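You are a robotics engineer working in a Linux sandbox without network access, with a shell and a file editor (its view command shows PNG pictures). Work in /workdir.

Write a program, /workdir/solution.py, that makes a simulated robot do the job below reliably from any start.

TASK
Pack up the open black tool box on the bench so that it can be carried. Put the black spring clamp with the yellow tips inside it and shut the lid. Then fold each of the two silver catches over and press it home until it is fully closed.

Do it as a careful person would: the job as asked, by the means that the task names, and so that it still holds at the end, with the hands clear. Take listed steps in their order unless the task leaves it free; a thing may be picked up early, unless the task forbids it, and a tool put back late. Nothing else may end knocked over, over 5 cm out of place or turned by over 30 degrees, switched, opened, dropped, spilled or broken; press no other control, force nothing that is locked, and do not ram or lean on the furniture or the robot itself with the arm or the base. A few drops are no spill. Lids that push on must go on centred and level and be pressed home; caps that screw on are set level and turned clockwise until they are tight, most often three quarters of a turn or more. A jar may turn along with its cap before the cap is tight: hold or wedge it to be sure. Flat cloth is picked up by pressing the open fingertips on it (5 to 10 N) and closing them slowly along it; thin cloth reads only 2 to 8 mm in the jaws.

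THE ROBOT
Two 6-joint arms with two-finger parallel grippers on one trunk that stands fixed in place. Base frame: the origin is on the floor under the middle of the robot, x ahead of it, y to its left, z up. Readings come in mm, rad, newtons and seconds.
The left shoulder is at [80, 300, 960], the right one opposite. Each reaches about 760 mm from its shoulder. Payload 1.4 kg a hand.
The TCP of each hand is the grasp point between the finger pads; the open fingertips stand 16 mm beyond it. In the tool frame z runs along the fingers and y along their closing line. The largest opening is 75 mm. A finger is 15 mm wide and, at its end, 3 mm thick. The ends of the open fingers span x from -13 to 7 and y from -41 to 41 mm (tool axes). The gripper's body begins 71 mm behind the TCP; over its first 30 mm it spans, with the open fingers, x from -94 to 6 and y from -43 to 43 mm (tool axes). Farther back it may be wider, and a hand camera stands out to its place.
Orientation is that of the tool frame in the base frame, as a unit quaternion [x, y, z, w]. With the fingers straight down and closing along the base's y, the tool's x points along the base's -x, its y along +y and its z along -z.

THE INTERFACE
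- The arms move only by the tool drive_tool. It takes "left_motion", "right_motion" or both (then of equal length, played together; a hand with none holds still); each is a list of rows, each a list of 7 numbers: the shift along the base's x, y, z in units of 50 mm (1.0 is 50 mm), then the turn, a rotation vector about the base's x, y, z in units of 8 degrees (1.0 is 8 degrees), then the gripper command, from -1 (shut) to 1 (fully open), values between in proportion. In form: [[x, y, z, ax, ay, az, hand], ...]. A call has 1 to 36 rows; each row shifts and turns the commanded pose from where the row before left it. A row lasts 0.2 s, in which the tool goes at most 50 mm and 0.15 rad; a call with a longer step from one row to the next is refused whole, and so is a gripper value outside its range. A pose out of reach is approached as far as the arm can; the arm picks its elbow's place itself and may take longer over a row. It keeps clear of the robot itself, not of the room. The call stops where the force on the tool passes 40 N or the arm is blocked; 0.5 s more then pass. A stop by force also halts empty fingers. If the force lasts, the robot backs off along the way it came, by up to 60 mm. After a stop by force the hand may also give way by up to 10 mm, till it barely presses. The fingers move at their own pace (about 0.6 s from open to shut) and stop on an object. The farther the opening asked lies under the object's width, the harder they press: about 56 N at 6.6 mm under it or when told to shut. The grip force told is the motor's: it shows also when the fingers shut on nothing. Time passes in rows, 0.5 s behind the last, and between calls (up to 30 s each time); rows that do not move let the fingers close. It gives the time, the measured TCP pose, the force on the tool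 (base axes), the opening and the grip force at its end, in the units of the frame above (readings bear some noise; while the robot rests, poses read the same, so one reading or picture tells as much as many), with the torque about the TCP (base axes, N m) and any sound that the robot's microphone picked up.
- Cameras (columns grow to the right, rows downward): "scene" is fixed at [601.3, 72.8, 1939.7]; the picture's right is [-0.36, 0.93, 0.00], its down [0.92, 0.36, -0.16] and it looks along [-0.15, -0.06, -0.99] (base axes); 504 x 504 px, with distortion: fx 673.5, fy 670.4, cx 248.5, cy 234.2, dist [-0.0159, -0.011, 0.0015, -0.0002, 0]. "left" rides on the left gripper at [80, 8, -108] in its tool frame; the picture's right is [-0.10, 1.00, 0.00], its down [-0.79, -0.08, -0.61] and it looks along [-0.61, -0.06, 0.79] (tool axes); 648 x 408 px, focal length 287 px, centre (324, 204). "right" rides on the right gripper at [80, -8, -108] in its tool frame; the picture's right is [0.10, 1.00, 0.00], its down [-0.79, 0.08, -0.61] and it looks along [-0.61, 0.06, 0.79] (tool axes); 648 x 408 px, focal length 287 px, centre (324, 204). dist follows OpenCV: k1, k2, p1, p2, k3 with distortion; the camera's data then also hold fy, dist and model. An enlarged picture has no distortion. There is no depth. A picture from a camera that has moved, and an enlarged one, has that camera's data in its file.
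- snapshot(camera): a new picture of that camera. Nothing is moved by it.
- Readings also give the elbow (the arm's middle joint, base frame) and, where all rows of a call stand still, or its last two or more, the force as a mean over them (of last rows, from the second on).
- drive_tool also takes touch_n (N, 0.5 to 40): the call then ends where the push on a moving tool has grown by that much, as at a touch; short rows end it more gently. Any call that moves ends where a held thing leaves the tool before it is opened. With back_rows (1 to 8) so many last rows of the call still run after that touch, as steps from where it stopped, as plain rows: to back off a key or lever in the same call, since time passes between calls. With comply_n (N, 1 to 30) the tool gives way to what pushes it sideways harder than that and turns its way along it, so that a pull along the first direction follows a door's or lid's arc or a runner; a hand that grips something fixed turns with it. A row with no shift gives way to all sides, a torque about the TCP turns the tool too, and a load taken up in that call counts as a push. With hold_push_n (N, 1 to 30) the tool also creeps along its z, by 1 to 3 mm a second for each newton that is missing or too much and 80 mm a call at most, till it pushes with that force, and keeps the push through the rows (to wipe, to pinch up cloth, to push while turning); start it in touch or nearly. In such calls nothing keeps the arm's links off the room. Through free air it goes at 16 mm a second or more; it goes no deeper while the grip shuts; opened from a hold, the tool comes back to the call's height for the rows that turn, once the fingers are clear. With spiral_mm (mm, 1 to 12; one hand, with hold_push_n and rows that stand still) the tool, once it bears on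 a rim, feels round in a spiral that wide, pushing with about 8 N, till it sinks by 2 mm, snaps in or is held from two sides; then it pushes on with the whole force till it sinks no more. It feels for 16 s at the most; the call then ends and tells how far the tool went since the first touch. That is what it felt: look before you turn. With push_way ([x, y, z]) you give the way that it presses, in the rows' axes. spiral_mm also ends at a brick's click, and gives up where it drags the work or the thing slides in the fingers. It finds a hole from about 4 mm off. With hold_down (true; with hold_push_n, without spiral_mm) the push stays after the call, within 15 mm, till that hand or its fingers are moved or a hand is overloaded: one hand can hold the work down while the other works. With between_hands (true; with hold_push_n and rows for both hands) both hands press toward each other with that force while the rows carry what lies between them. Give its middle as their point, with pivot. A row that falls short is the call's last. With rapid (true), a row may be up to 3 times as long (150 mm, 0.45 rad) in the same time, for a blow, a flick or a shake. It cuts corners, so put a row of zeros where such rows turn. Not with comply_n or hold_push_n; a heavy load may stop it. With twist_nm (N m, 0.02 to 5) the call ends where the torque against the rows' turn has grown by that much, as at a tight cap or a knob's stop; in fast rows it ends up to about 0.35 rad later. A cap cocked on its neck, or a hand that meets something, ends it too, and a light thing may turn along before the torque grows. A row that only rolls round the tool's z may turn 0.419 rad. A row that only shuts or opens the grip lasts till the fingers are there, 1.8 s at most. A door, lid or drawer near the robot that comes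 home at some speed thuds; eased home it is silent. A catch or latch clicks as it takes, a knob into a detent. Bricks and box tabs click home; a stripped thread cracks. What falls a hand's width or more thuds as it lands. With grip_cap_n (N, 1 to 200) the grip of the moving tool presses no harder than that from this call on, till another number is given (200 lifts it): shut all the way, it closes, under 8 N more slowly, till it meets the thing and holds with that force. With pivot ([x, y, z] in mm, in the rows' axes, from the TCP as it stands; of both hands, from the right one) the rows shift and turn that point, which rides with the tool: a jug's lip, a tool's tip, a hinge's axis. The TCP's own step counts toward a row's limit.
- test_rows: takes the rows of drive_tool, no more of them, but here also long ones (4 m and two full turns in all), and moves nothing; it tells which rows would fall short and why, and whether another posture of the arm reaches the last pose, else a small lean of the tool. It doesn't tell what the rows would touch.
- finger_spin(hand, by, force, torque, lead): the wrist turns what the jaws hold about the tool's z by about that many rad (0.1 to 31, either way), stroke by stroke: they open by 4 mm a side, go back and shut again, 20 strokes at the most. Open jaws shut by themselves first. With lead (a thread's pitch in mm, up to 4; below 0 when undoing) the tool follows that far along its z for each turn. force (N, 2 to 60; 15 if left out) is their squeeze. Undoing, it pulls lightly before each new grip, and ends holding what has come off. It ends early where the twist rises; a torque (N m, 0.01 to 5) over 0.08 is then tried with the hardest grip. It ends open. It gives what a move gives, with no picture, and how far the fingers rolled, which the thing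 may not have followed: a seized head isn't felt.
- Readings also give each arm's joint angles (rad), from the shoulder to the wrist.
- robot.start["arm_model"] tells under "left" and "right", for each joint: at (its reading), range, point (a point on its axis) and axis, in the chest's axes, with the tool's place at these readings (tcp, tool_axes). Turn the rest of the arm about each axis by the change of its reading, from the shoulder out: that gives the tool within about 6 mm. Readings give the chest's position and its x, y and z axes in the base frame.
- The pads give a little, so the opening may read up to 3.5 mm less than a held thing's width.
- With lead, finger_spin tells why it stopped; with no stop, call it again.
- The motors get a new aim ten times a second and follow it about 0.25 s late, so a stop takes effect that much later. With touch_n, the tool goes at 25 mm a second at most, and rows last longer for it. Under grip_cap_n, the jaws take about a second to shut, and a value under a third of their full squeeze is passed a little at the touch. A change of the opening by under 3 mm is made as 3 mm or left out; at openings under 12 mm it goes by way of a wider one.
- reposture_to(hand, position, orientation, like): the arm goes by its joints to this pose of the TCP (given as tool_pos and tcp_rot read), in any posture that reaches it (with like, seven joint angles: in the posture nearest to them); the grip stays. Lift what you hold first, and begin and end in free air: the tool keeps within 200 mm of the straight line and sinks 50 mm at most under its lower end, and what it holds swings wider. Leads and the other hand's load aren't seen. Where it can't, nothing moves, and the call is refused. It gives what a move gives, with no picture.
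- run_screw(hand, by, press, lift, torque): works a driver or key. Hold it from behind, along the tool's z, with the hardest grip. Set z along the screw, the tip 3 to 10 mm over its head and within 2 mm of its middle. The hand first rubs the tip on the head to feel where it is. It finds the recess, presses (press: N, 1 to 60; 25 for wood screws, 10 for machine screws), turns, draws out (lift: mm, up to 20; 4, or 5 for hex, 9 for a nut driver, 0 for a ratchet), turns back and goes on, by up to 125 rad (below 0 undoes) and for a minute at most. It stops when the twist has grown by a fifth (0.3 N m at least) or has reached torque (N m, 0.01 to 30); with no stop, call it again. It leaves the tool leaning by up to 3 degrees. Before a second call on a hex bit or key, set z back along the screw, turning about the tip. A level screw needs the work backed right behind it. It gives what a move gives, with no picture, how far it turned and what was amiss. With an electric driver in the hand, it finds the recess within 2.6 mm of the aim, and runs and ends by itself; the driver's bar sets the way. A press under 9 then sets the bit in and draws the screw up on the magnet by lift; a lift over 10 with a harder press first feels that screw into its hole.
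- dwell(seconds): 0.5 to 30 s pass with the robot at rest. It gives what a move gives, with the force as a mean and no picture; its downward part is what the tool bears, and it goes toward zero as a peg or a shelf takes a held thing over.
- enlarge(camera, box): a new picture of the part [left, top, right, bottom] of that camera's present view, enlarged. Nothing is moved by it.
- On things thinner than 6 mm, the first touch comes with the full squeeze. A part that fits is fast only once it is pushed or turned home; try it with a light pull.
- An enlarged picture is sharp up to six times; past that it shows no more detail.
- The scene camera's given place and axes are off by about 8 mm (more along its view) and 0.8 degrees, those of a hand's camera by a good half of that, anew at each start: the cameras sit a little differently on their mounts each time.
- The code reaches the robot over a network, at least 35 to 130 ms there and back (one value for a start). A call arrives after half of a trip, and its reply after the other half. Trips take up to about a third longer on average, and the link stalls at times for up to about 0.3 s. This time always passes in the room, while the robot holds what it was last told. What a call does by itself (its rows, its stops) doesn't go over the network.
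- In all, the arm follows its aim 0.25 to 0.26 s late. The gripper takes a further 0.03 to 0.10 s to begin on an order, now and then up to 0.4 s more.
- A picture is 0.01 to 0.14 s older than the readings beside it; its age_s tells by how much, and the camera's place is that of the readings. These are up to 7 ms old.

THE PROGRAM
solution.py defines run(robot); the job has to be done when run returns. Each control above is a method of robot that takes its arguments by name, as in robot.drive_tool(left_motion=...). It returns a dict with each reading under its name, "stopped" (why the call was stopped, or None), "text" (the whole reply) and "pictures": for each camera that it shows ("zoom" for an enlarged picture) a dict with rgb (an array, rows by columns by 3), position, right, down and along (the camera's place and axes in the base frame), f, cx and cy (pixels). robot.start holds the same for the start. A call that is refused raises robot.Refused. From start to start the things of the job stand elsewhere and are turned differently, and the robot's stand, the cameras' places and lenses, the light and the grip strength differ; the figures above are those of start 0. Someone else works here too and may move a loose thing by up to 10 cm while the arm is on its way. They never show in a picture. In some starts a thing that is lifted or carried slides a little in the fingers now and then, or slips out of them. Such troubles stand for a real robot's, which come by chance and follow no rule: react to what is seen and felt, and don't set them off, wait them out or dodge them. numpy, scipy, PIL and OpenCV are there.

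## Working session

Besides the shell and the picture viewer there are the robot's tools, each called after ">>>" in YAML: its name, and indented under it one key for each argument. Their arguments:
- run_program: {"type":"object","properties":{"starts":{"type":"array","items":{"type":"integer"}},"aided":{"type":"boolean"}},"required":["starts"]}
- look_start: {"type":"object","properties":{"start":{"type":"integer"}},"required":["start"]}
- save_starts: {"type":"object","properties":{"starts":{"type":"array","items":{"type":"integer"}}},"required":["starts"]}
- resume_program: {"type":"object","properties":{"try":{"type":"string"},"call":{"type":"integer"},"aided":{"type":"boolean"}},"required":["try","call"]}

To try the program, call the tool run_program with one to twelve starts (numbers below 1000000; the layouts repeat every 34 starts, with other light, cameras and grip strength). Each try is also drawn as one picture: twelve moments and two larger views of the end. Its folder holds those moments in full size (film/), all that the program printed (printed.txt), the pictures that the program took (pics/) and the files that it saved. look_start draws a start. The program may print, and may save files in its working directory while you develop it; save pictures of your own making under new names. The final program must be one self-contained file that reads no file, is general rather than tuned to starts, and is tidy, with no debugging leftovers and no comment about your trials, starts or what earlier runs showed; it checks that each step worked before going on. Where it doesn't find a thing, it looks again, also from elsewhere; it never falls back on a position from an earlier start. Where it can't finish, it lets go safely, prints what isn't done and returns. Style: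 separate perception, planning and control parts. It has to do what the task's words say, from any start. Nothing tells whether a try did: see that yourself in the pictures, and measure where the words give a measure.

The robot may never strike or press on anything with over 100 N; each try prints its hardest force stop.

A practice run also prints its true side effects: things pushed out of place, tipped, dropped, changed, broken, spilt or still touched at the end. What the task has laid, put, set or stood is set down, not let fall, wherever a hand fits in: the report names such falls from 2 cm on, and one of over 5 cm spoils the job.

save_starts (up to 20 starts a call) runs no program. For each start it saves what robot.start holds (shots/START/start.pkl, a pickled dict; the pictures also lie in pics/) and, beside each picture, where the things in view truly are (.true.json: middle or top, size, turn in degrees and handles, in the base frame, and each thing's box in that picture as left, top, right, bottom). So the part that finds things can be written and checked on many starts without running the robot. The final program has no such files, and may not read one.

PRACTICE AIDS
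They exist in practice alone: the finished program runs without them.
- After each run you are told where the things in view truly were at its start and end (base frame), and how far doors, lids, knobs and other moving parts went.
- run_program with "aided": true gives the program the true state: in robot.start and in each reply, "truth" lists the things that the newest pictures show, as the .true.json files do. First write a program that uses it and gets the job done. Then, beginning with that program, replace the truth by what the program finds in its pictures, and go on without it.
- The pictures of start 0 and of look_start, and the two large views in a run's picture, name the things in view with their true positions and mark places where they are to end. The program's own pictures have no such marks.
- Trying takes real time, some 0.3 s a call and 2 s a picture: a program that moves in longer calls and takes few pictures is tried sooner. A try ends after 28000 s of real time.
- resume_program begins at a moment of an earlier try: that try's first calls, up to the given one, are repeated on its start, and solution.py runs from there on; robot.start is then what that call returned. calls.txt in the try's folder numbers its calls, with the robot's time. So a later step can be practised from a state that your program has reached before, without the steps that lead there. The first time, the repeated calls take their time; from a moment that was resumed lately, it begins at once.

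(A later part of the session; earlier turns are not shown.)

```bash
cd /workdir; cat src/p6_control.py src/p5_moves.py
```

```text
# ================================================================================ control

FRICTION_LAG = np.array([0.003, 0.007, 0.007, 0.006, 0.007, 0.006])  # rad
ROWS_PER_CALL = 36
MOST_PUSH_STEPS = 28
PUSH_STEP = 2.5  # N


def paced(paths, speed, rest):
    """Cuts the arms' equally long paths into rows of at most `speed` mm that start and end gently."""
    sizes = []
    for arm, path in paths.items():
        poses = arm.kinematics.forward(path)
        turns = turn_vector(poses.R[1:] @ np.swapaxes(poses.R[:-1], 1, 2))
        sizes += [np.linalg.norm(np.diff(poses.p, axis=0), axis=1), 300 * np.linalg.norm(turns, axis=1)]
    ends = np.r_[0, np.cumsum(np.max(sizes, axis=0) + 1e-6)]
    time = np.r_[np.linspace(0, 1, int(1.5 * ends[-1] / speed) + 2), np.ones(rest)]
    marks = ends[-1] * time ** 2 * (3 - 2 * time)
    return {arm: np.column_stack([np.interp(marks, ends, joint) for joint in path.T]) for arm, path in paths.items()}


def rows_for(arm, aims):
    """The rows of drive_tool that lead from the first of these aims through the others."""
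    poses = arm.kinematics.forward(aims)
    turns = np.degrees(turn_vector(poses.R[1:] @ np.swapaxes(poses.R[:-1], 1, 2)))
    grip = np.full(len(turns), 2 * arm.grip / FULL_OPENING - 1)
    return np.column_stack([np.diff(poses.p, axis=0) / 50, turns / 8, grip]).tolist()


class Rig:
    """Moves the arms, and counts the clicks that it hears."""

    def __init__(self, robot, room):
        self.robot, self.room, self.clicks = robot, room, 0

    def drive(self, ways, speed, rest=0):
        """Takes the arms' aims through equally long lists of joint angles; `rest` still rows follow."""
        steps = paced({arm: np.array([arm.aim, *way]) for arm, way in ways.items()}, speed, rest)
        for first in range(0, len(next(iter(steps.values()))) - 1, ROWS_PER_CALL):
            aims = {arm: path[first:first + ROWS_PER_CALL + 1] for arm, path in steps.items()}
            reply = self.robot.drive_tool(**{f"{arm.side}_motion": rows_for(arm, aims[arm]) for arm in aims})
            self.clicks += reply["text"].count("click")
            for arm in self.room.arms:
                arm.read(reply)
            for arm in aims:
                arm.aim = arm.angles if reply["stopped"] else aims[arm][-1]
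            if reply["stopped"]:
                raise Mishap(f"a move was cut short ({reply['stopped']})")

    def set_grip(self, arm, opening):
        arm.grip = float(opening)
        self.drive({arm: [arm.aim]}, 10, rest=2)

    def follow(self, arm, postures, speed, touching=False):
        """Goes through postures, aiming beyond each by what friction and sag hold the joints back."""
        path = [arm.angles]
        for posture in postures:
            path += list(between(path[-1], posture))
        heading = np.clip(np.diff(path, axis=0) / 0.0007, -1, 1)
        self.drive({arm: path[1:] + arm.sag + FRICTION_LAG * heading}, speed)
        if not touching:
            sag = (arm.aim - arm.angles - FRICTION_LAG * heading[-1]).clip(-0.05, 0.05)
            arm.sag = np.where(np.abs(heading[-1]) == 1, sag, arm.sag)

    def settle(self, arm, goal, tolerance=2.5):
        """Brings the hand right to a posture that it is near."""
        for _ in range(2):
            shifts = arm.kinematics.jacobian(arm.angles)[:3] * (goal - arm.angles)
            if np.linalg.norm(shifts.sum(1)) < tolerance:
                break
            self.follow(arm, [np.where(np.linalg.norm(shifts, axis=0) > tolerance / 2, goal, arm.angles)], 10)

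    def travel(self, arm, goal):
        """Goes to a posture along a free route."""
        for stop in plan_route(self.room, arm, goal):
            self.follow(arm, [stop], 25 if len(arm.load) else 40)

    def lower(self, arm, pose):
        """Sinks to a pose, and on past it till what the hand holds rests on something."""
        for depth in (7, 14, 21):
            goal = pose.shifted(-depth * Z)
            self.follow(arm, straight(arm, goal), 5, touching=True)
            if arm.pose.p[2] - goal.p[2] > 3.5:
                return

    def press(self, ways):
        """Pushes with the arms' fingertips along their ways, evenly and ever harder, and lets up at a click.

        The joints are aimed off by as much as the push makes them give, and the fingertips are kept from sliding.
        """
        def tip(arm):
            return arm.kinematics.forward(arm.angles) @ Pose(FINGERTIP)

        clicks, aims, tips = self.clicks, {arm: [arm.aim] for arm in ways}, {arm: tip(arm) for arm in ways}
        for _ in range(MOST_PUSH_STEPS):
            pushes = {arm: max(-dot(arm.force, way), 0) for arm, way in ways.items()}
            errors = {arm: tip(arm).change_to(tips[arm]) for arm in ways}
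            missed = any(-dot(errors[arm][:3], way) > 40 + pushes[arm] for arm, way in ways.items())
            if self.clicks > clicks or missed or max(np.linalg.norm(arm.force) for arm in ways) > HARDEST_PUSH:
                break
            steps = {}
            for arm, way in ways.items():
                more = np.clip(min(pushes.values()) + PUSH_STEP + 1 - pushes[arm], 0, PUSH_STEP)
                slide = np.r_[0.6 * (errors[arm][:3] - way * dot(errors[arm][:3], way)), 0.3 * errors[arm][3:]]
                back = np.linalg.solve(arm.kinematics.jacobian(arm.angles, FINGERTIP), slide)
                steps[arm] = [arm.aim + give(arm, arm.angles, more * way) + back]
            self.drive(steps, 10, rest=2)
        self.drive(aims, 12)


def best_first(scores, count):
    """The indices of the highest finite scores."""
    order = np.argsort(-scores)[:count]
    return order[np.isfinite(scores[order])]


def ease(arm, angles):
    """A score for postures: higher away from the joints' limits, and minus infinity too near to them."""
    margin = arm.kinematics.margin(angles)
    return np.where(margin > JOINT_MARGIN, np.minimum(np.degrees(margin), 10.0), -np.inf)


def straight(arm, pose, step=8.0):
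    """Postures that take the hand along a straight line to a pose."""
    change = arm.pose.change_to(pose)
    count = int(np.linalg.norm(change[:3]) / step) + 1
    return arm.angles_for(arm.pose.nudged(change * np.arange(1, count + 1)[:, None] / count))


def raised(arm, pose, height):
    """The posture above a pose, the tool leaning outward as little as the arm's reach asks."""
    _, normal = arm.kinematics.plane(arm.angles_for(pose)[0])
    leans = np.radians(np.arange(0, 50, 2))[:, None]
    angles = arm.angles_for(Pose(pose.p + height * Z + 0 * leans, turn(-leans * normal) @ pose.R))
    return angles[np.argmax(arm.kinematics.margin(angles) > JOINT_MARGIN)]


def plan_lift(arm):
    """Postures that raise a hand from the bench and draw it aside."""
    rise = max(BENCH_HEIGHT + 155 - arm.pose.p[2], 0)
    aside = np.sign(arm.kinematics.base[1]) * Y
    return [raised(arm, arm.pose.shifted(rise * (0.5 * max(share - 0.25, 0) * aside - share / 6 * X)), rise * share)
            for share in (0.25, 0.5, 0.75, 1)]


def plan_look(room, arm, target, distance, way):
    """A posture from which the hand's camera sees a point over its fingers, looking about along `way`."""
    axes = any_tool_axes(10)
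    sights = axes @ arm.mount.R @ unit((0, -0.25, 1))
    angles = arm.angles_for(Pose(target - distance * sights - axes @ arm.mount.p, axes))
    scores = ease(arm, angles) + 60 * dot(sights, unit(way)) - np.linalg.norm(angles - arm.angles, axis=1)
    chosen = best_first(scores, 1000)
    free = room.clearance(arm, angles[chosen], hand_balls(FULL_OPENING)) > TRAVEL_CLEARANCE + 10
    if not free.any():
        raise Mishap(f"the {arm.side} hand finds no place to look from")
    return angles[chosen[np.argmax(free)]]


# Places to grip the clamp: x, y, heading of the closing line, width, half the span of the contacts, opening, merit.
GRIPS = np.array([(16, 0, 90, 53, 20, 75, 0), (58, 0, 90, 17, 0, 42, -9),
                  (-25, 24.5, 75, 14, 0, 40, -4), (-25, -24.5, 105, 14, 0, 40, -4),
                  (-48, 34, 81, 21, 3, 46, -5), (-48, -34, 99, 21, 3, 46, -5),
                  (-66, 37.5, 83, 16, 0, 42, -8), (-66, -37.5, 97, 16, 0, 42, -8)], float)
PAD_MIDDLE, TIP_HEIGHT = -2.0, 1.5


class Grasp:
    """A way to take the clamp: down at `wide` with the fingers open, then at `snug` with them nearly shut."""

    def __init__(self, grip, wide, snug, held):
        self.width, self.opening = grip[3], grip[5]
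        self.wide, self.snug, self.held = wide, snug, held

    def move(self, motion):
        self.wide, self.snug = motion @ self.wide, motion @ self.snug

    def way_in(self, arm):
        """Postures from above the clamp down to it, the last of them along the fingers."""
        back = -self.wide.R[:, 2]
        return np.array([raised(arm, self.wide.shifted(along * back), up)
                         for along, up in ((50, 30), (40, 12), (28, 0), (14, 0), (0, 0))])


def hand_at_bench(axes, spot, opening):
    """Hand poses with a spot of the clamp between the pads and the lowest fingertip just above the bench,
    and how far the fingertips then reach past the spot."""
    lowest = ((finger_points(opening) - PAD_MIDDLE * X) @ axes[:, 2].T).min(0)
    along = (CLAMP_LEVEL + lowest - TIP_HEIGHT) / axes[:, 2, 2]
    return Pose(spot - PAD_MIDDLE * axes[..., 0] - along[:, None] * axes[..., 2], axes), FINGERTIP[2] - along


def grasp_options(room, arm, grip):
    """Scored grasps at one place of the clamp. A hand that closes askew turns the clamp by that much."""
    x, y, heading, width, span, opening, merit = grip
    skews = np.arange(-30, 31, 10) if span < 10 else [0]
    skew, flip, lean, pitch = grid(skews, [0, 180], np.arange(-32, 33, 4), np.arange(-49, 50, 7)).T
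    yaws = np.degrees(room.clamp.yaw) + heading - 90 + skew + flip
    axes = Rotation.from_euler("ZXY", np.c_[yaws, lean, 180 + pitch], degrees=True).as_matrix()
    spot = room.clamp.at((x, y, CLAMP_LEVEL))
    (wide, _), (snug, depth) = hand_at_bench(axes, spot, opening), hand_at_bench(axes, spot, width + 8)
    angles = arm.angles_for(wide)
    scores = (merit + 0.7 * ease(arm, angles) - (0.25 + span / 40) * np.abs(lean) - 0.12 * np.abs(skew)
              - 0.003 * pitch ** 2 + np.where(depth - span * np.abs(np.sin(np.radians(lean))) > 4, 0, -np.inf))
    chosen = best_first(scores, 800)
    hand, own, loose = hand_balls(opening), clamp_balls(), ("bench", "clamp")
    around = np.minimum(room.clearance(arm, angles[chosen], hand, loose),
                        room.gap(arm.balls(angles[chosen], hand[hand[:, 2] < -40]), ("clamp",)) - 2)
    chosen, around = chosen[around > 6][:150], around[around > 6][:150]
    turned = turn(np.radians(skew[chosen])[:, None] * Z)
    clamps = Pose(spot + turned @ (room.clamp.p - spot), turned @ room.clamp.R)
    fingers = place_balls(wide[chosen], hand[hand[:, 2] > -60])
    lying, swept = place_balls(room.clamp, own), place_balls(clamps, own)
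    beside = ball_gap(fingers, lying)
    scores = (scores[chosen] + np.minimum(beside, 9) + 0.4 * np.minimum(around, 20)
              + 1.5 * np.minimum(ball_gap(fingers, room.litter), 8) + np.minimum(ball_gap(swept, room.litter), 0))
    fit = (beside > 3) & (room.gap(swept, loose) > min(room.gap(lying, loose), 10) - 1)
    return [(scores[rank], Grasp(grip, wide[index], snug[index], snug[index].inverse() @ clamps[rank]))
            for rank, index in enumerate(chosen) if fit[rank]]


def plan_grasp(room, arm):
    """The best grasp from which the clamp can also be laid in the box."""
    options = [option for grip in GRIPS for option in grasp_options(room, arm, grip)]
    best_score, best, tried = -np.inf, None, 0
    for score, grasp in sorted(options, key=lambda option: -option[0]):
        if score < best_score or (best and tried > 25):
            break
        way_in = grasp.way_in(arm)
        if (np.isfinite(ease(arm, way_in)).all()
                and room.clearance(arm, way_in, hand_balls(grasp.opening), ("bench", "clamp")).min() > 5):
            tried += 1
            laying = plan_laying(room, arm, grasp.held, grasp.width)
            if laying and score - laying.cost > best_score:
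                best_score, best = score - laying.cost, grasp
    if best is None:
        raise Mishap("the clamp lies where the hand cannot take it")
    return best


Laying = namedtuple("Laying", "cost pose way_in")


def plan_laying(room, arm, held, width):
    """The hand's pose that lays the held clamp on the box's floor, and postures from over the rim down to it."""
    tilts = np.vstack([(0, 0, 0)] + [np.radians(tilt) * turn(heading * Z) @ X for tilt in (6, 13, 22)
                                     for heading in np.arange(8) * np.pi / 4])
    x, y, yaw, tilt = grid(np.arange(-110, 61, 24), [-20, 5, 30], np.arange(24) * np.pi / 12, range(len(tilts))).T
    axes = turn(tilts)[tilt.astype(int)] @ turn(yaw[:, None] * Z)
    load = place_balls(held, clamp_balls())
    lowest = np.vstack([clamp_balls()[:, :3], held.local(finger_points(width))]) @ axes[:, 2].T
    lowest[:len(load)] -= CLAMP_LEVEL
    drop = -lowest.min(0)
    hands = room.box @ Pose(np.c_[x, y, BOX_FLOOR + drop], axes) @ held.inverse()
    angles = arm.angles_for(hands)
    ends = np.abs(Pose(np.c_[x, y, 0 * x], axes).place([(-85, 47, 12), (-85, -47, 12), (69, 0, 12)])[..., :2]).max(1)
    spare = (np.array([BOX_HALF_LENGTH, BOX_HALF_WIDTH]) - BOX_TAPER - BOX_WALL - ends).min(1)
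    costs = (0.5 * (10 - ease(arm, angles)) + 0.7 * drop + 0.3 * np.maximum(28 - spare, 0)
             + 0.5 * np.linalg.norm(angles - arm.angles, axis=1))
    chosen = best_first(np.where(spare > 8, -costs, -np.inf), 400)
    hand, loose = np.vstack([hand_balls(min(width + 20, FULL_OPENING)), load]), ("bench", "clamp")
    gaps = room.clearance(arm, angles[chosen], hand, loose)
    costs = np.where(gaps > 10, costs[chosen] + 0.3 * np.maximum(28 - gaps, 0), np.inf)
    for rank in best_first(-costs, 20):
        pose = hands[chosen[rank]]
        way_in = np.array([raised(arm, pose, height) for height in np.linspace(BOX_HEIGHT + 40, 12, 8)])
        if np.isfinite(ease(arm, way_in)).all() and room.clearance(arm, way_in, hand, loose).min() > 10:
            return Laying(costs[rank], pose, way_in)
    return None


def plan_straddle(room, arm):
    """Hand poses that take the lid's near end between the open fingers and go down with it; the first and the
    last lie beside the box. Toward the end the fingers dip, so that the lid slides off without being dragged."""
    best_score, best = -np.inf, None
    for reach, flip in grid([175, 155, 135], [1, -1]):
        hand = Pose((14, 0, FULL_OPENING / 2), np.column_stack([flip * Y, flip * Z, X]))
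        poses = []
        for angle in np.linspace(room.lid, np.degrees(30 / reach), 20):
            dip = np.radians(np.interp(angle, (15, 50), (15, 0)))
            edge = Pose((-LID_HALF_LENGTH, reach, (LID_HEIGHT - FULL_OPENING) / 2 + 1), turn(dip * Y))
            poses.append(lid_pose(room.box, angle) @ edge @ hand)
        back = -55 * room.box.R[:, 0]
        poses = [poses[0].shifted(back), *poses, poses[-1].shifted(back)]
        angles = np.array([arm.angles_for(pose) for pose in poses])
        score = ease(arm, angles).min() + reach / 10
        if score > best_score and room.clearance(arm, angles, hand_balls(FULL_OPENING), ("lid",)).min() > 0:
            best_score, best = score, poses
    if best is None:
        raise Mishap("the lid is out of reach")
    return best


def fold_path(room, index):
    """Places of the fingertips that go in under a catch and swing it up against the lid."""
    turns, radii = np.array([(-25, 105), (-35, 78), *((angle, 54) for angle in (-48, -30)),
                             *((angle, 50) for angle in range(-12, 73, 12))], float).T
    return room.box.place(np.c_[np.full(len(turns), CATCH_PLACES[index]), radii * np.cos(np.radians(turns)),
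                                radii * np.sin(np.radians(turns))] + (0, *CATCH_HINGE))


def tip_at(tip, axes):
    """The hand's pose with its fingertips at a place."""
    return Pose(tip - axes @ FINGERTIP, axes)


def give(arm, angles, force):
    """How far the soft joints give when the fingertips push with a force."""
    return arm.kinematics.jacobian(angles, FINGERTIP)[:3].T @ force / STIFFNESS


def plan_touch(room, arm, stages, way):
    """The tool's axes for taking the shut fingertips through stages and pressing along `way` at the last.

    A stage is a place of the fingertips and the names of the room's parts that are not in the way then.
    """
    axes = any_tool_axes(7.5)
    axes = axes[axes[..., 2] @ way > 0.4]
    postures = [arm.angles_for(tip_at(tip, axes)) for tip, _ in stages]
    scores = 40 * axes[..., 2] @ way + np.min([ease(arm, angles) for angles in postures], axis=0)
    chosen = best_first(scores, 1200)
    hand = hand_balls(0)
    gaps = np.min([room.clearance(arm, angles[chosen], hand[hand[:, 2] < -5], without)
                   for angles, (_, without) in zip(postures, stages)], axis=0)
    for rank in best_first(np.where(gaps > 4, scores[chosen] + 0.8 * np.minimum(gaps, 14), -np.inf), 300):
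        angles = postures[-1][chosen[rank]]
        if arm.kinematics.margin(angles + give(arm, angles, HARDEST_PUSH * way)) > 0:
            return axes[chosen[rank]]
    raise Mishap(f"the {arm.side} fingertips do not reach their place")
```

```bash
cd /workdir; cat src/p0_geometry.py src/p1_shapes.py src/p4_planning.py
```

```text
"""Packs the tool box: clamp in, lid shut, both catches folded over and pressed home.

Lengths are in mm. The box frame has its origin on the bench under the middle of the box,
x along the box, y toward the catches and z up. The clamp frame has its origin on the bench
under the clamp's rivet and x toward the jaws.
"""
from collections import namedtuple
from contextlib import suppress
from functools import partial

import cv2
import numpy as np
from scipy.spatial.transform import Rotation

# =============================================================================== geometry

X, Y, Z = np.eye(3)


def unit(v):
    v = np.asarray(v, float)
    return v / np.maximum(np.linalg.norm(v, axis=-1, keepdims=True), 1e-12)


def dot(a, b):
    return (a * b).sum(-1)


def turn(vector):
    """The rotation matrix of a rotation vector (rad)."""
    return Rotation.from_rotvec(vector).as_matrix()


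def turn_vector(matrix):
    return Rotation.from_matrix(matrix).as_rotvec()


def grid(*axes):
    """All combinations of the given values, one in each row."""
    return np.stack([a.ravel() for a in np.meshgrid(*axes, indexing="ij")], -1).astype(float)


def resample(corners, spacing):
    """Evenly spaced points along a polyline, and its direction at each."""
    corners = np.asarray(corners, float)
    ends = np.r_[0, np.cumsum(np.linalg.norm(np.diff(corners[:, :3], axis=0), axis=1))]
    count = max(1, round(ends[-1] / spacing))
    at = (np.arange(count) + 0.5) * ends[-1] / count
    points = np.stack([np.interp(at, ends, column) for column in corners.T], -1)
    return points, unit(np.diff(corners[:, :3], axis=0))[np.searchsorted(ends, at) - 1]


class Pose:
    """A position and an orientation, or an array of them."""

    def __init__(self, position=(0, 0, 0), axes=np.eye(3)):
        self.p = np.asarray(position, float)
        self.R = np.asarray(axes, float)

    @staticmethod
    def flat(x, y, z, yaw):
        return Pose((x, y, z), turn(yaw * Z))

    @property
    def yaw(self):
        return np.arctan2(self.R[..., 1, 0], self.R[..., 0, 0])

    def at(self, point):
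        """One local point, in outer coordinates."""
        return self.p + (self.R @ np.asarray(point, float)[..., None])[..., 0]

    def place(self, points):
        """A list of local points, in outer coordinates."""
        return self.p[..., None, :] + np.asarray(points, float) @ np.swapaxes(self.R, -1, -2)

    def local(self, points):
        """Outer points, in local coordinates."""
        return (points - self.p) @ self.R

    def __matmul__(self, inner):
        return Pose(self.at(inner.p), self.R @ inner.R)

    def __getitem__(self, index):
        return Pose(self.p[index], np.broadcast_to(self.R, self.p.shape + (3,))[index])

    def inverse(self):
        back = np.swapaxes(self.R, -1, -2)
        return Pose(-(back @ self.p[..., None])[..., 0], back)

    def shifted(self, shift):
        return Pose(self.p + shift, self.R)

    def nudged(self, change):
        """Shifted by change[:3] and turned on the spot by change[3:], both in outer axes."""
        return Pose(self.p + change[..., :3], turn(change[..., 3:]) @ self.R)

    def change_to(self, other):
        return np.r_[other.p - self.p, turn_vector(other.R @ self.R.T)]

    def distance_to(self, other, radius):
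        """How far at most the points within a radius go on the way to another pose."""
        change = self.change_to(other)
        return np.linalg.norm(change[:3]) + radius * np.linalg.norm(change[3:])


# ================================================================================= shapes

BENCH_HEIGHT = 860.0
BOX_HALF_LENGTH, BOX_HALF_WIDTH, BOX_HEIGHT, BOX_FLOOR = 196.0, 100.5, 121.5, 6.0
BOX_TAPER, BOX_WALL = 5.7, 4.0
LID_HINGE, LID_OPEN = (0.0, -106.0, 124.0), 105.0
LID_HALF_LENGTH, LID_DEPTH, LID_HEIGHT = 199.0, 207.0, 54.0
LID_HANDLE = (-85.0, 90.0, 50.0), (85.0, 120.0, 82.0)
CATCH_PLACES, CATCH_HINGE, CATCH_OPEN = (-112.0, 112.0), (107.0, 91.0), 100.0
CATCH_HALF_WIDTH, CATCH_LENGTH, CATCH_FACE = 16.6, 62.0, 7.0
FULL_OPENING = 75.0
FINGERTIP = np.array([0.0, 0.0, 16.0])

# A finger's sections: tool z, lowest tool x and thickness. Its other edge runs straight along FINGER_EDGE.
FINGER = np.array([(16, -5, 2.1), (8, -12.2, 3.6), (0, -18.7, 5.1), (-11, -25.5, 7), (-28, -36.6, 14.1),
                   (-42, -60, 20), (-52, -96, 21), (-66, -96, 21)])
FINGER_EDGE = 6.4

# Middle lines of one half of the clamp: x, y, z and radius.
CLAMP_ARM = np.array([(-62, 34, 12, 6), (-40, 28.5, 12, 7), (-15, 22, 12, 7), (5, 20, 12, 6.5), (33, 19.5, 12, 6.5),
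                      (47, 15.5, 12, 6.5)])
CLAMP_SLEEVE = np.array([(-83, 40.3, 12, 7), (-38, 36.1, 12, 7)])
CLAMP_JAWS = np.array([(49, 0, 12, 8.5), (68, 0, 12, 8.5)])
CLAMP_LEVEL = 12.0
MIRROR = np.array([1, -1, 1, 1])


def lid_pose(box, angle):
    """The lid's frame: origin on the hinge, y toward its front edge, z out of its top."""
    return box @ Pose(LID_HINGE, turn(np.radians(angle) * X))


def catch_pose(box, place, angle):
    """A catch's frame: origin on its hinge, z along the plate, y out of the face that is pressed."""
    return box @ Pose((place, *CATCH_HINGE), turn(-np.radians(angle) * X))


def finger_points(opening):
    """Points on the outer faces of both fingers, in the tool frame."""
    return np.array([(x, side * (opening / 2 + thickness), z)
                     for side in (-1, 1) for z, low, thickness in FINGER
                     for x in np.linspace(low, FINGER_EDGE, int((FINGER_EDGE - low) / 18) + 2)])


def clamp_balls():
    """The clamp as balls (x, y, z, radius) in its own frame."""
    lines = (CLAMP_ARM, CLAMP_ARM * MIRROR, CLAMP_SLEEVE, CLAMP_SLEEVE * MIRROR, CLAMP_JAWS)
    return np.vstack([resample(line, 9)[0] for line in lines] + [(0, y, CLAMP_LEVEL, 10) for y in (-6, 6)])


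# =============================================================================== planning

JOINTS = [0, 1, 3, 4, 5, 6]
JOINT_MARGIN = np.radians(3)
TRAVEL_CLEARANCE = 30.0
CLUTTER_HEIGHT = 105.0
STIFFNESS = np.array([80e3, 80e3, 80e3, 10e3, 10e3, 10e3])  # of the joints, N mm / rad
HARDEST_PUSH = 35.0  # N


class Mishap(Exception):
    """A step has gone wrong or cannot be done as things stand."""


class Kinematics:
    """One arm: a turning base, three parallel hinges, a sideways hinge and a roll."""

    def __init__(self, start, side):
        model = start["arm_model"][side]
        chest = Pose(start["chest position"], Rotation.from_matrix(np.transpose(start["chest axes"])).as_matrix())
        base, shoulder, elbow, hinge, swivel, roll = chest.place(model["point"])[JOINTS]
        axes = unit(model["axis"])[JOINTS] @ chest.R.T
        tool = chest @ Pose(model["tcp"], Rotation.from_matrix(np.transpose(model["tool_axes"])).as_matrix())
        wrist = swivel + axes[4] * dot(roll - swivel, axes[4])
        self.base = np.r_[base[:2], shoulder[2]]
        self.lengths = np.linalg.norm(np.diff([self.base, shoulder, elbow, hinge, wrist], axis=0), axis=1)
        self.wrist = tool.local(wrist)
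        angles = self.solve(tool)
        signs = np.sign(dot(self.jacobian(angles)[3:].T, axes))
        travel = (np.array(model["range"]) - np.array(model["at"])[:, None])[JOINTS]
        self.low, self.high = np.sort(angles[:, None] + signs[:, None] * travel).T

    @staticmethod
    def plane(swing):
        """The level direction in which the arm points, and the normal of its plane."""
        out = np.cos(swing)[..., None] * X + np.sin(swing)[..., None] * Y
        return out, np.cross(Z, out)

    def solve(self, pose):
        """The joint angles of a pose; out of reach, the elbow is straight."""
        offset, upper, fore, last = self.lengths
        wrist = pose.at(self.wrist) - self.base
        swing = np.arctan2(wrist[..., 1], wrist[..., 0])
        out, normal = self.plane(swing)
        x, z = pose.R[..., 0], pose.R[..., 2]
        link = unit(z - dot(z, normal)[..., None] * normal)
        ahead, up = dot(wrist - last * link, out) - offset, (wrist - last * link)[..., 2]
        elbow = np.arccos(np.clip((ahead ** 2 + up ** 2 - upper ** 2 - fore ** 2) / (2 * upper * fore), -1, 1))
        shoulder = np.arctan2(ahead, up) - np.arctan2(fore * np.sin(elbow), upper + fore * np.cos(elbow))
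        pitch = (np.arctan2(dot(link, out), link[..., 2]) - shoulder - elbow + np.pi) % (2 * np.pi) - np.pi
        level = np.cross(normal, link)
        roll = np.arctan2(dot(np.cross(x, level), z), dot(x, level))
        return np.stack([swing, shoulder, elbow, pitch, -np.arcsin(dot(z, normal).clip(-1, 1)), roll], -1)

    def links(self, angles):
        """The places of shoulder, elbow, last hinge and wrist."""
        out, _ = self.plane(angles[..., 0])
        slopes = np.cumsum(angles[..., 1:4], -1)[..., None]
        ways = np.concatenate([out[..., None, :], np.sin(slopes) * out[..., None, :] + np.cos(slopes) * Z], -2)
        return self.base + np.cumsum(self.lengths[:, None] * ways, -2)

    def forward(self, angles):
        _, normal = self.plane(angles[..., 0])
        places = self.links(angles)
        link = unit(places[..., 3, :] - places[..., 2, :])
        swivel, roll = angles[..., 4:5], angles[..., 5:6]
        z, level = np.cos(swivel) * link - np.sin(swivel) * normal, np.cross(normal, link)
        x = np.cos(roll) * level - np.sin(roll) * np.cross(z, level)
        axes = np.stack([x, np.cross(z, x), z], -1)
        return Pose(places[..., 3, :] - axes @ self.wrist, axes)

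    def jacobian(self, angles, point=(0, 0, 0)):
        """How a point of the tool shifts (mm) and how the tool turns (rad) with each joint."""
        poses = self.forward(angles + 1e-5 * np.eye(7, 6)) @ Pose(point)
        return np.column_stack([poses[6].change_to(poses[joint]) for joint in range(6)]) / 1e-5

    def margin(self, angles):
        """How far the joints are from their limits and the elbow from being straight (rad)."""
        return np.minimum(np.minimum(angles - self.low, self.high - angles).min(-1), (angles[..., 2] - 0.15) / 2)


def hand_balls(opening):
    """The hand as balls (x, y, z, radius) in the tool frame: fingers, body, motor, wrist and camera."""
    fingers = np.pad(finger_points(opening), ((0, 0), (0, 1)))
    body = grid(np.linspace(-90, 1, 5), np.linspace(-39, 39, 4), [-73, -92], [7])
    rest = [(-44, 0, -110, 31), (-44, 0, -135, 31), (-44, 0, -170, 44), (88, 8, -120, 21)]
    return np.vstack([fingers, body, rest, grid([0, 20, 40, 60], [6], [-122], [9])])


ROUGH_HAND = np.array([(-10, 0, -20, 50), (-44, 0, -85, 70), (-44, 0, -170, 44), (88, 8, -120, 21)], float)
NO_BALLS = np.zeros((0, 4))


def place_balls(pose, balls):
    centres = pose.place(balls[:, :3])
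    return np.concatenate([centres, np.broadcast_to(balls[:, 3:], centres.shape[:-1] + (1,))], -1)


def ball_gap(balls, others):
    """The least gap between two sets of balls."""
    apart = np.linalg.norm(balls[..., :, None, :3] - others[..., None, :, :3], axis=-1)
    return (apart - balls[..., :, None, 3] - others[..., None, :, 3]).min((-1, -2), initial=1e3)


def block_distance(points, low, high):
    """Signed distance from an upright block."""
    low, high = np.array(low), np.array(high)
    excess = np.abs(points - (low + high) / 2) - (high - low) / 2
    return np.linalg.norm(np.maximum(excess, 0), axis=-1) + np.minimum(excess.max(-1), 0)


class Arm:
    """What is known of one arm. `angles` are its readings and `aim` is the posture that it has been told to take.

    The hand truly lies off its readings by `shift` and by `wrist_error` in its last joints.
    """

    def __init__(self, start, side):
        self.side, self.kinematics = side, Kinematics(start, side)
        self.shift, self.wrist_error, self.sag = np.zeros(3), np.zeros(6), np.zeros(6)
        self.read(start)
        self.aim, self.grip, self.load = self.angles, FULL_OPENING, NO_BALLS
        self.mount, self.mount_support = self.pose.inverse() @ View(start["pictures"][side]).pose, 0.0

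    def read(self, reply):
        axes = Rotation.from_quat(reply[f"{self.side}_tcp_rot"]).as_matrix()
        self.angles = self.kinematics.solve(Pose(reply[f"{self.side}_tool_pos"], axes))
        self.opening, self.force = reply[f"{self.side}_grip_width"], np.array(reply[f"{self.side}_force"])

    @property
    def pose(self):
        return self.pose_at(self.angles)

    def pose_at(self, angles):
        return Pose(self.kinematics.forward(angles).p + self.shift, self.kinematics.forward(angles + self.wrist_error).R)

    def angles_for(self, pose):
        axes = self.kinematics.forward(self.kinematics.solve(pose) - self.wrist_error).R
        return self.kinematics.solve(Pose(pose.p - self.shift, axes))

    def correct(self, pose):
        """Takes this as the hand's true pose at its present readings."""
        self.shift = pose.p - self.kinematics.forward(self.angles).p
        axes = self.kinematics.jacobian(self.angles)[3:, 3:]
        for _ in range(2):
            self.wrist_error[3:] += np.linalg.solve(axes.T @ axes + 0.2 * np.eye(3), axes.T @ self.pose.change_to(pose)[3:])

    def balls(self, angles, hand):
        """The arm's links, the motor that stands out from its wrist and the given balls of its hand."""
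        at = np.array([0.5, 0.75, 1, 1.2, 1.4, 1.6, 1.8, 2, 2.5, 3])
        joints, (_, normal) = self.kinematics.links(angles), self.kinematics.plane(angles[..., 0])
        centres = np.clip(1 - np.abs(at[:, None] - np.arange(4)), 0, 1) @ joints + self.shift
        centres[..., -1, :] += 45 * np.cross(unit(joints[..., 3, :] - joints[..., 2, :]), normal)
        links = np.concatenate([centres, np.full(centres.shape[:-1] + (1,), 44.0)], -1)
        return np.concatenate([place_balls(self.pose_at(angles), hand), links], -2)


class Room:
    """What stands in an arm's way: the bench, the box, the clamp, the things behind the box and the robot."""

    def __init__(self, arms, box=None):
        self.arms, self.box, self.clamp, self.litter = arms, box, None, NO_BALLS
        self.lid, self.catches = LID_OPEN, [CATCH_OPEN, CATCH_OPEN]

    def is_in_box(self, point):
        return bool((np.abs(self.box.local(point)[:2]) < (BOX_HALF_LENGTH, BOX_HALF_WIDTH)).all())

    def distance(self, points, without=()):
        """How far points are from the nearest part of the room; parts may be left out by name."""
        local = self.box.local(points)
        size = np.array([BOX_HALF_LENGTH, BOX_HALF_WIDTH, BOX_HEIGHT])
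        inner = size[:2] - BOX_WALL - BOX_TAPER / 2
        cover = lid_pose(Pose(), self.lid).local(local)
        parts = {
            "bench": local[..., 2],
            "box": np.maximum(block_distance(local, size * [-1, -1, 0], size),
                              -block_distance(local, (*-inner, -1e3), (*inner, 1e3))),
            "lid": np.minimum(block_distance(cover, (-LID_HALF_LENGTH, 2, 0), (LID_HALF_LENGTH, LID_DEPTH, LID_HEIGHT)),
                              block_distance(cover, *LID_HANDLE)),
            "clutter": np.minimum(block_distance(local, (-280, -900, 0), (600, -size[1] - 60, CLUTTER_HEIGHT)),
                                  block_distance(local, (size[0] + 20, -900, 0), (600, 0, CLUTTER_HEIGHT))),
            "trunk": block_distance(points, (-150, -400, 0), (130, 400, 930)),
        }
        for index, (place, angle) in enumerate(zip(CATCH_PLACES, self.catches)):
            plate = catch_pose(Pose(), place, angle).local(local)
            parts[f"catch {index}"] = block_distance(plate, (-CATCH_HALF_WIDTH - 2, 0, -8),
                                                     (CATCH_HALF_WIDTH + 2, CATCH_FACE + 6, CATCH_LENGTH + 4))
        if self.clamp is not None:
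            parts["clamp"] = block_distance(self.clamp.local(points), (-86, -47, 0), (69, 47, 24))
        return np.min([distance for name, distance in parts.items() if name not in without], axis=0)

    def gap(self, balls, without=()):
        return (self.distance(balls[..., :3], without) - balls[..., 3]).min(-1)

    def clearance(self, arm, angles, hand=None, without=()):
        """How clear of the room and of the other arm these postures are, by default with the hand as it is."""
        if hand is None:
            hand = np.vstack([hand_balls(max(arm.opening, arm.grip)), arm.load])
        other = self.arms[arm is self.arms[0]]
        apart = ball_gap(arm.balls(angles, ROUGH_HAND), other.balls(other.angles, ROUGH_HAND))
        return np.minimum(self.gap(arm.balls(angles, hand), without), apart - 10)


def tool_axes(tilts, headings, rolls):
    """Tool orientations: leaning from straight down by a tilt toward a heading, then rolled (degrees)."""
    tilt, heading, roll = grid(tilts, headings, rolls).T
    return Rotation.from_euler("ZYZ", np.c_[heading, 180 - tilt, roll], degrees=True).as_matrix()


def any_tool_axes(step):
    """Orientations all over the lower half, and a little above it, about `step` degrees apart."""
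    return np.concatenate([
        tool_axes([tilt], np.linspace(0, 360, max(1, round(360 * np.sin(np.radians(tilt)) / step)), endpoint=False),
                  np.arange(0, 360, step)) for tilt in np.arange(0, 101, step)])


def between(start, end, step=0.04):
    """Joint angles at short steps from one posture to another, without the first."""
    count = int(np.abs(end - start).max() / step) + 1
    return start + (end - start) * (np.arange(1, count + 1) / count)[:, None]


def plan_route(room, arm, goal):
    """Postures through which the arm gets to a goal posture in the clear."""
    start, kinematics = arm.angles, arm.kinematics
    ends = np.array([start, goal])
    tips, near = kinematics.forward(ends).p, room.clearance(arm, ends) - 2

    def is_free(first, last):
        angles = between(first, last)
        away = np.linalg.norm(kinematics.forward(angles).p[:, None] - tips, axis=-1)
        needed = np.minimum(TRAVEL_CLEARANCE, (near + 0.2 * np.maximum(away - 20, 0)).min(1))
        return all((room.clearance(arm, angles[part::4]) > needed[part::4]).all() for part in range(min(4, len(angles))))

    if is_free(start, goal):
        return [goal]
    random = np.random.default_rng(0)
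    stops = start + random.random((1500, 1)) * (goal - start)
    stops += random.normal(size=stops.shape) * random.uniform(0.05, 0.6, (len(stops), 1))
    stops = stops[kinematics.margin(stops) > JOINT_MARGIN]
    stops = stops[room.clearance(arm, stops) > TRAVEL_CLEARANCE]
    detour = (np.linalg.norm(stops[:, None] - ends, axis=-1)
              + np.linalg.norm(kinematics.forward(stops).p[:, None] - tips, axis=-1) / 200).sum(1)
    after_start, before_goal = [], []
    for stop in stops[np.argsort(detour)]:
        reached, leads_on = is_free(start, stop), is_free(stop, goal)
        if reached and leads_on:
            return [stop, goal]
        if reached or leads_on:
            for other in (before_goal if reached else after_start)[:12]:
                if is_free(stop, other):
                    return [stop, other, goal] if reached else [other, stop, goal]
            (after_start if reached else before_goal).append(stop)
    raise Mishap(f"no free way for the {arm.side} arm")
```

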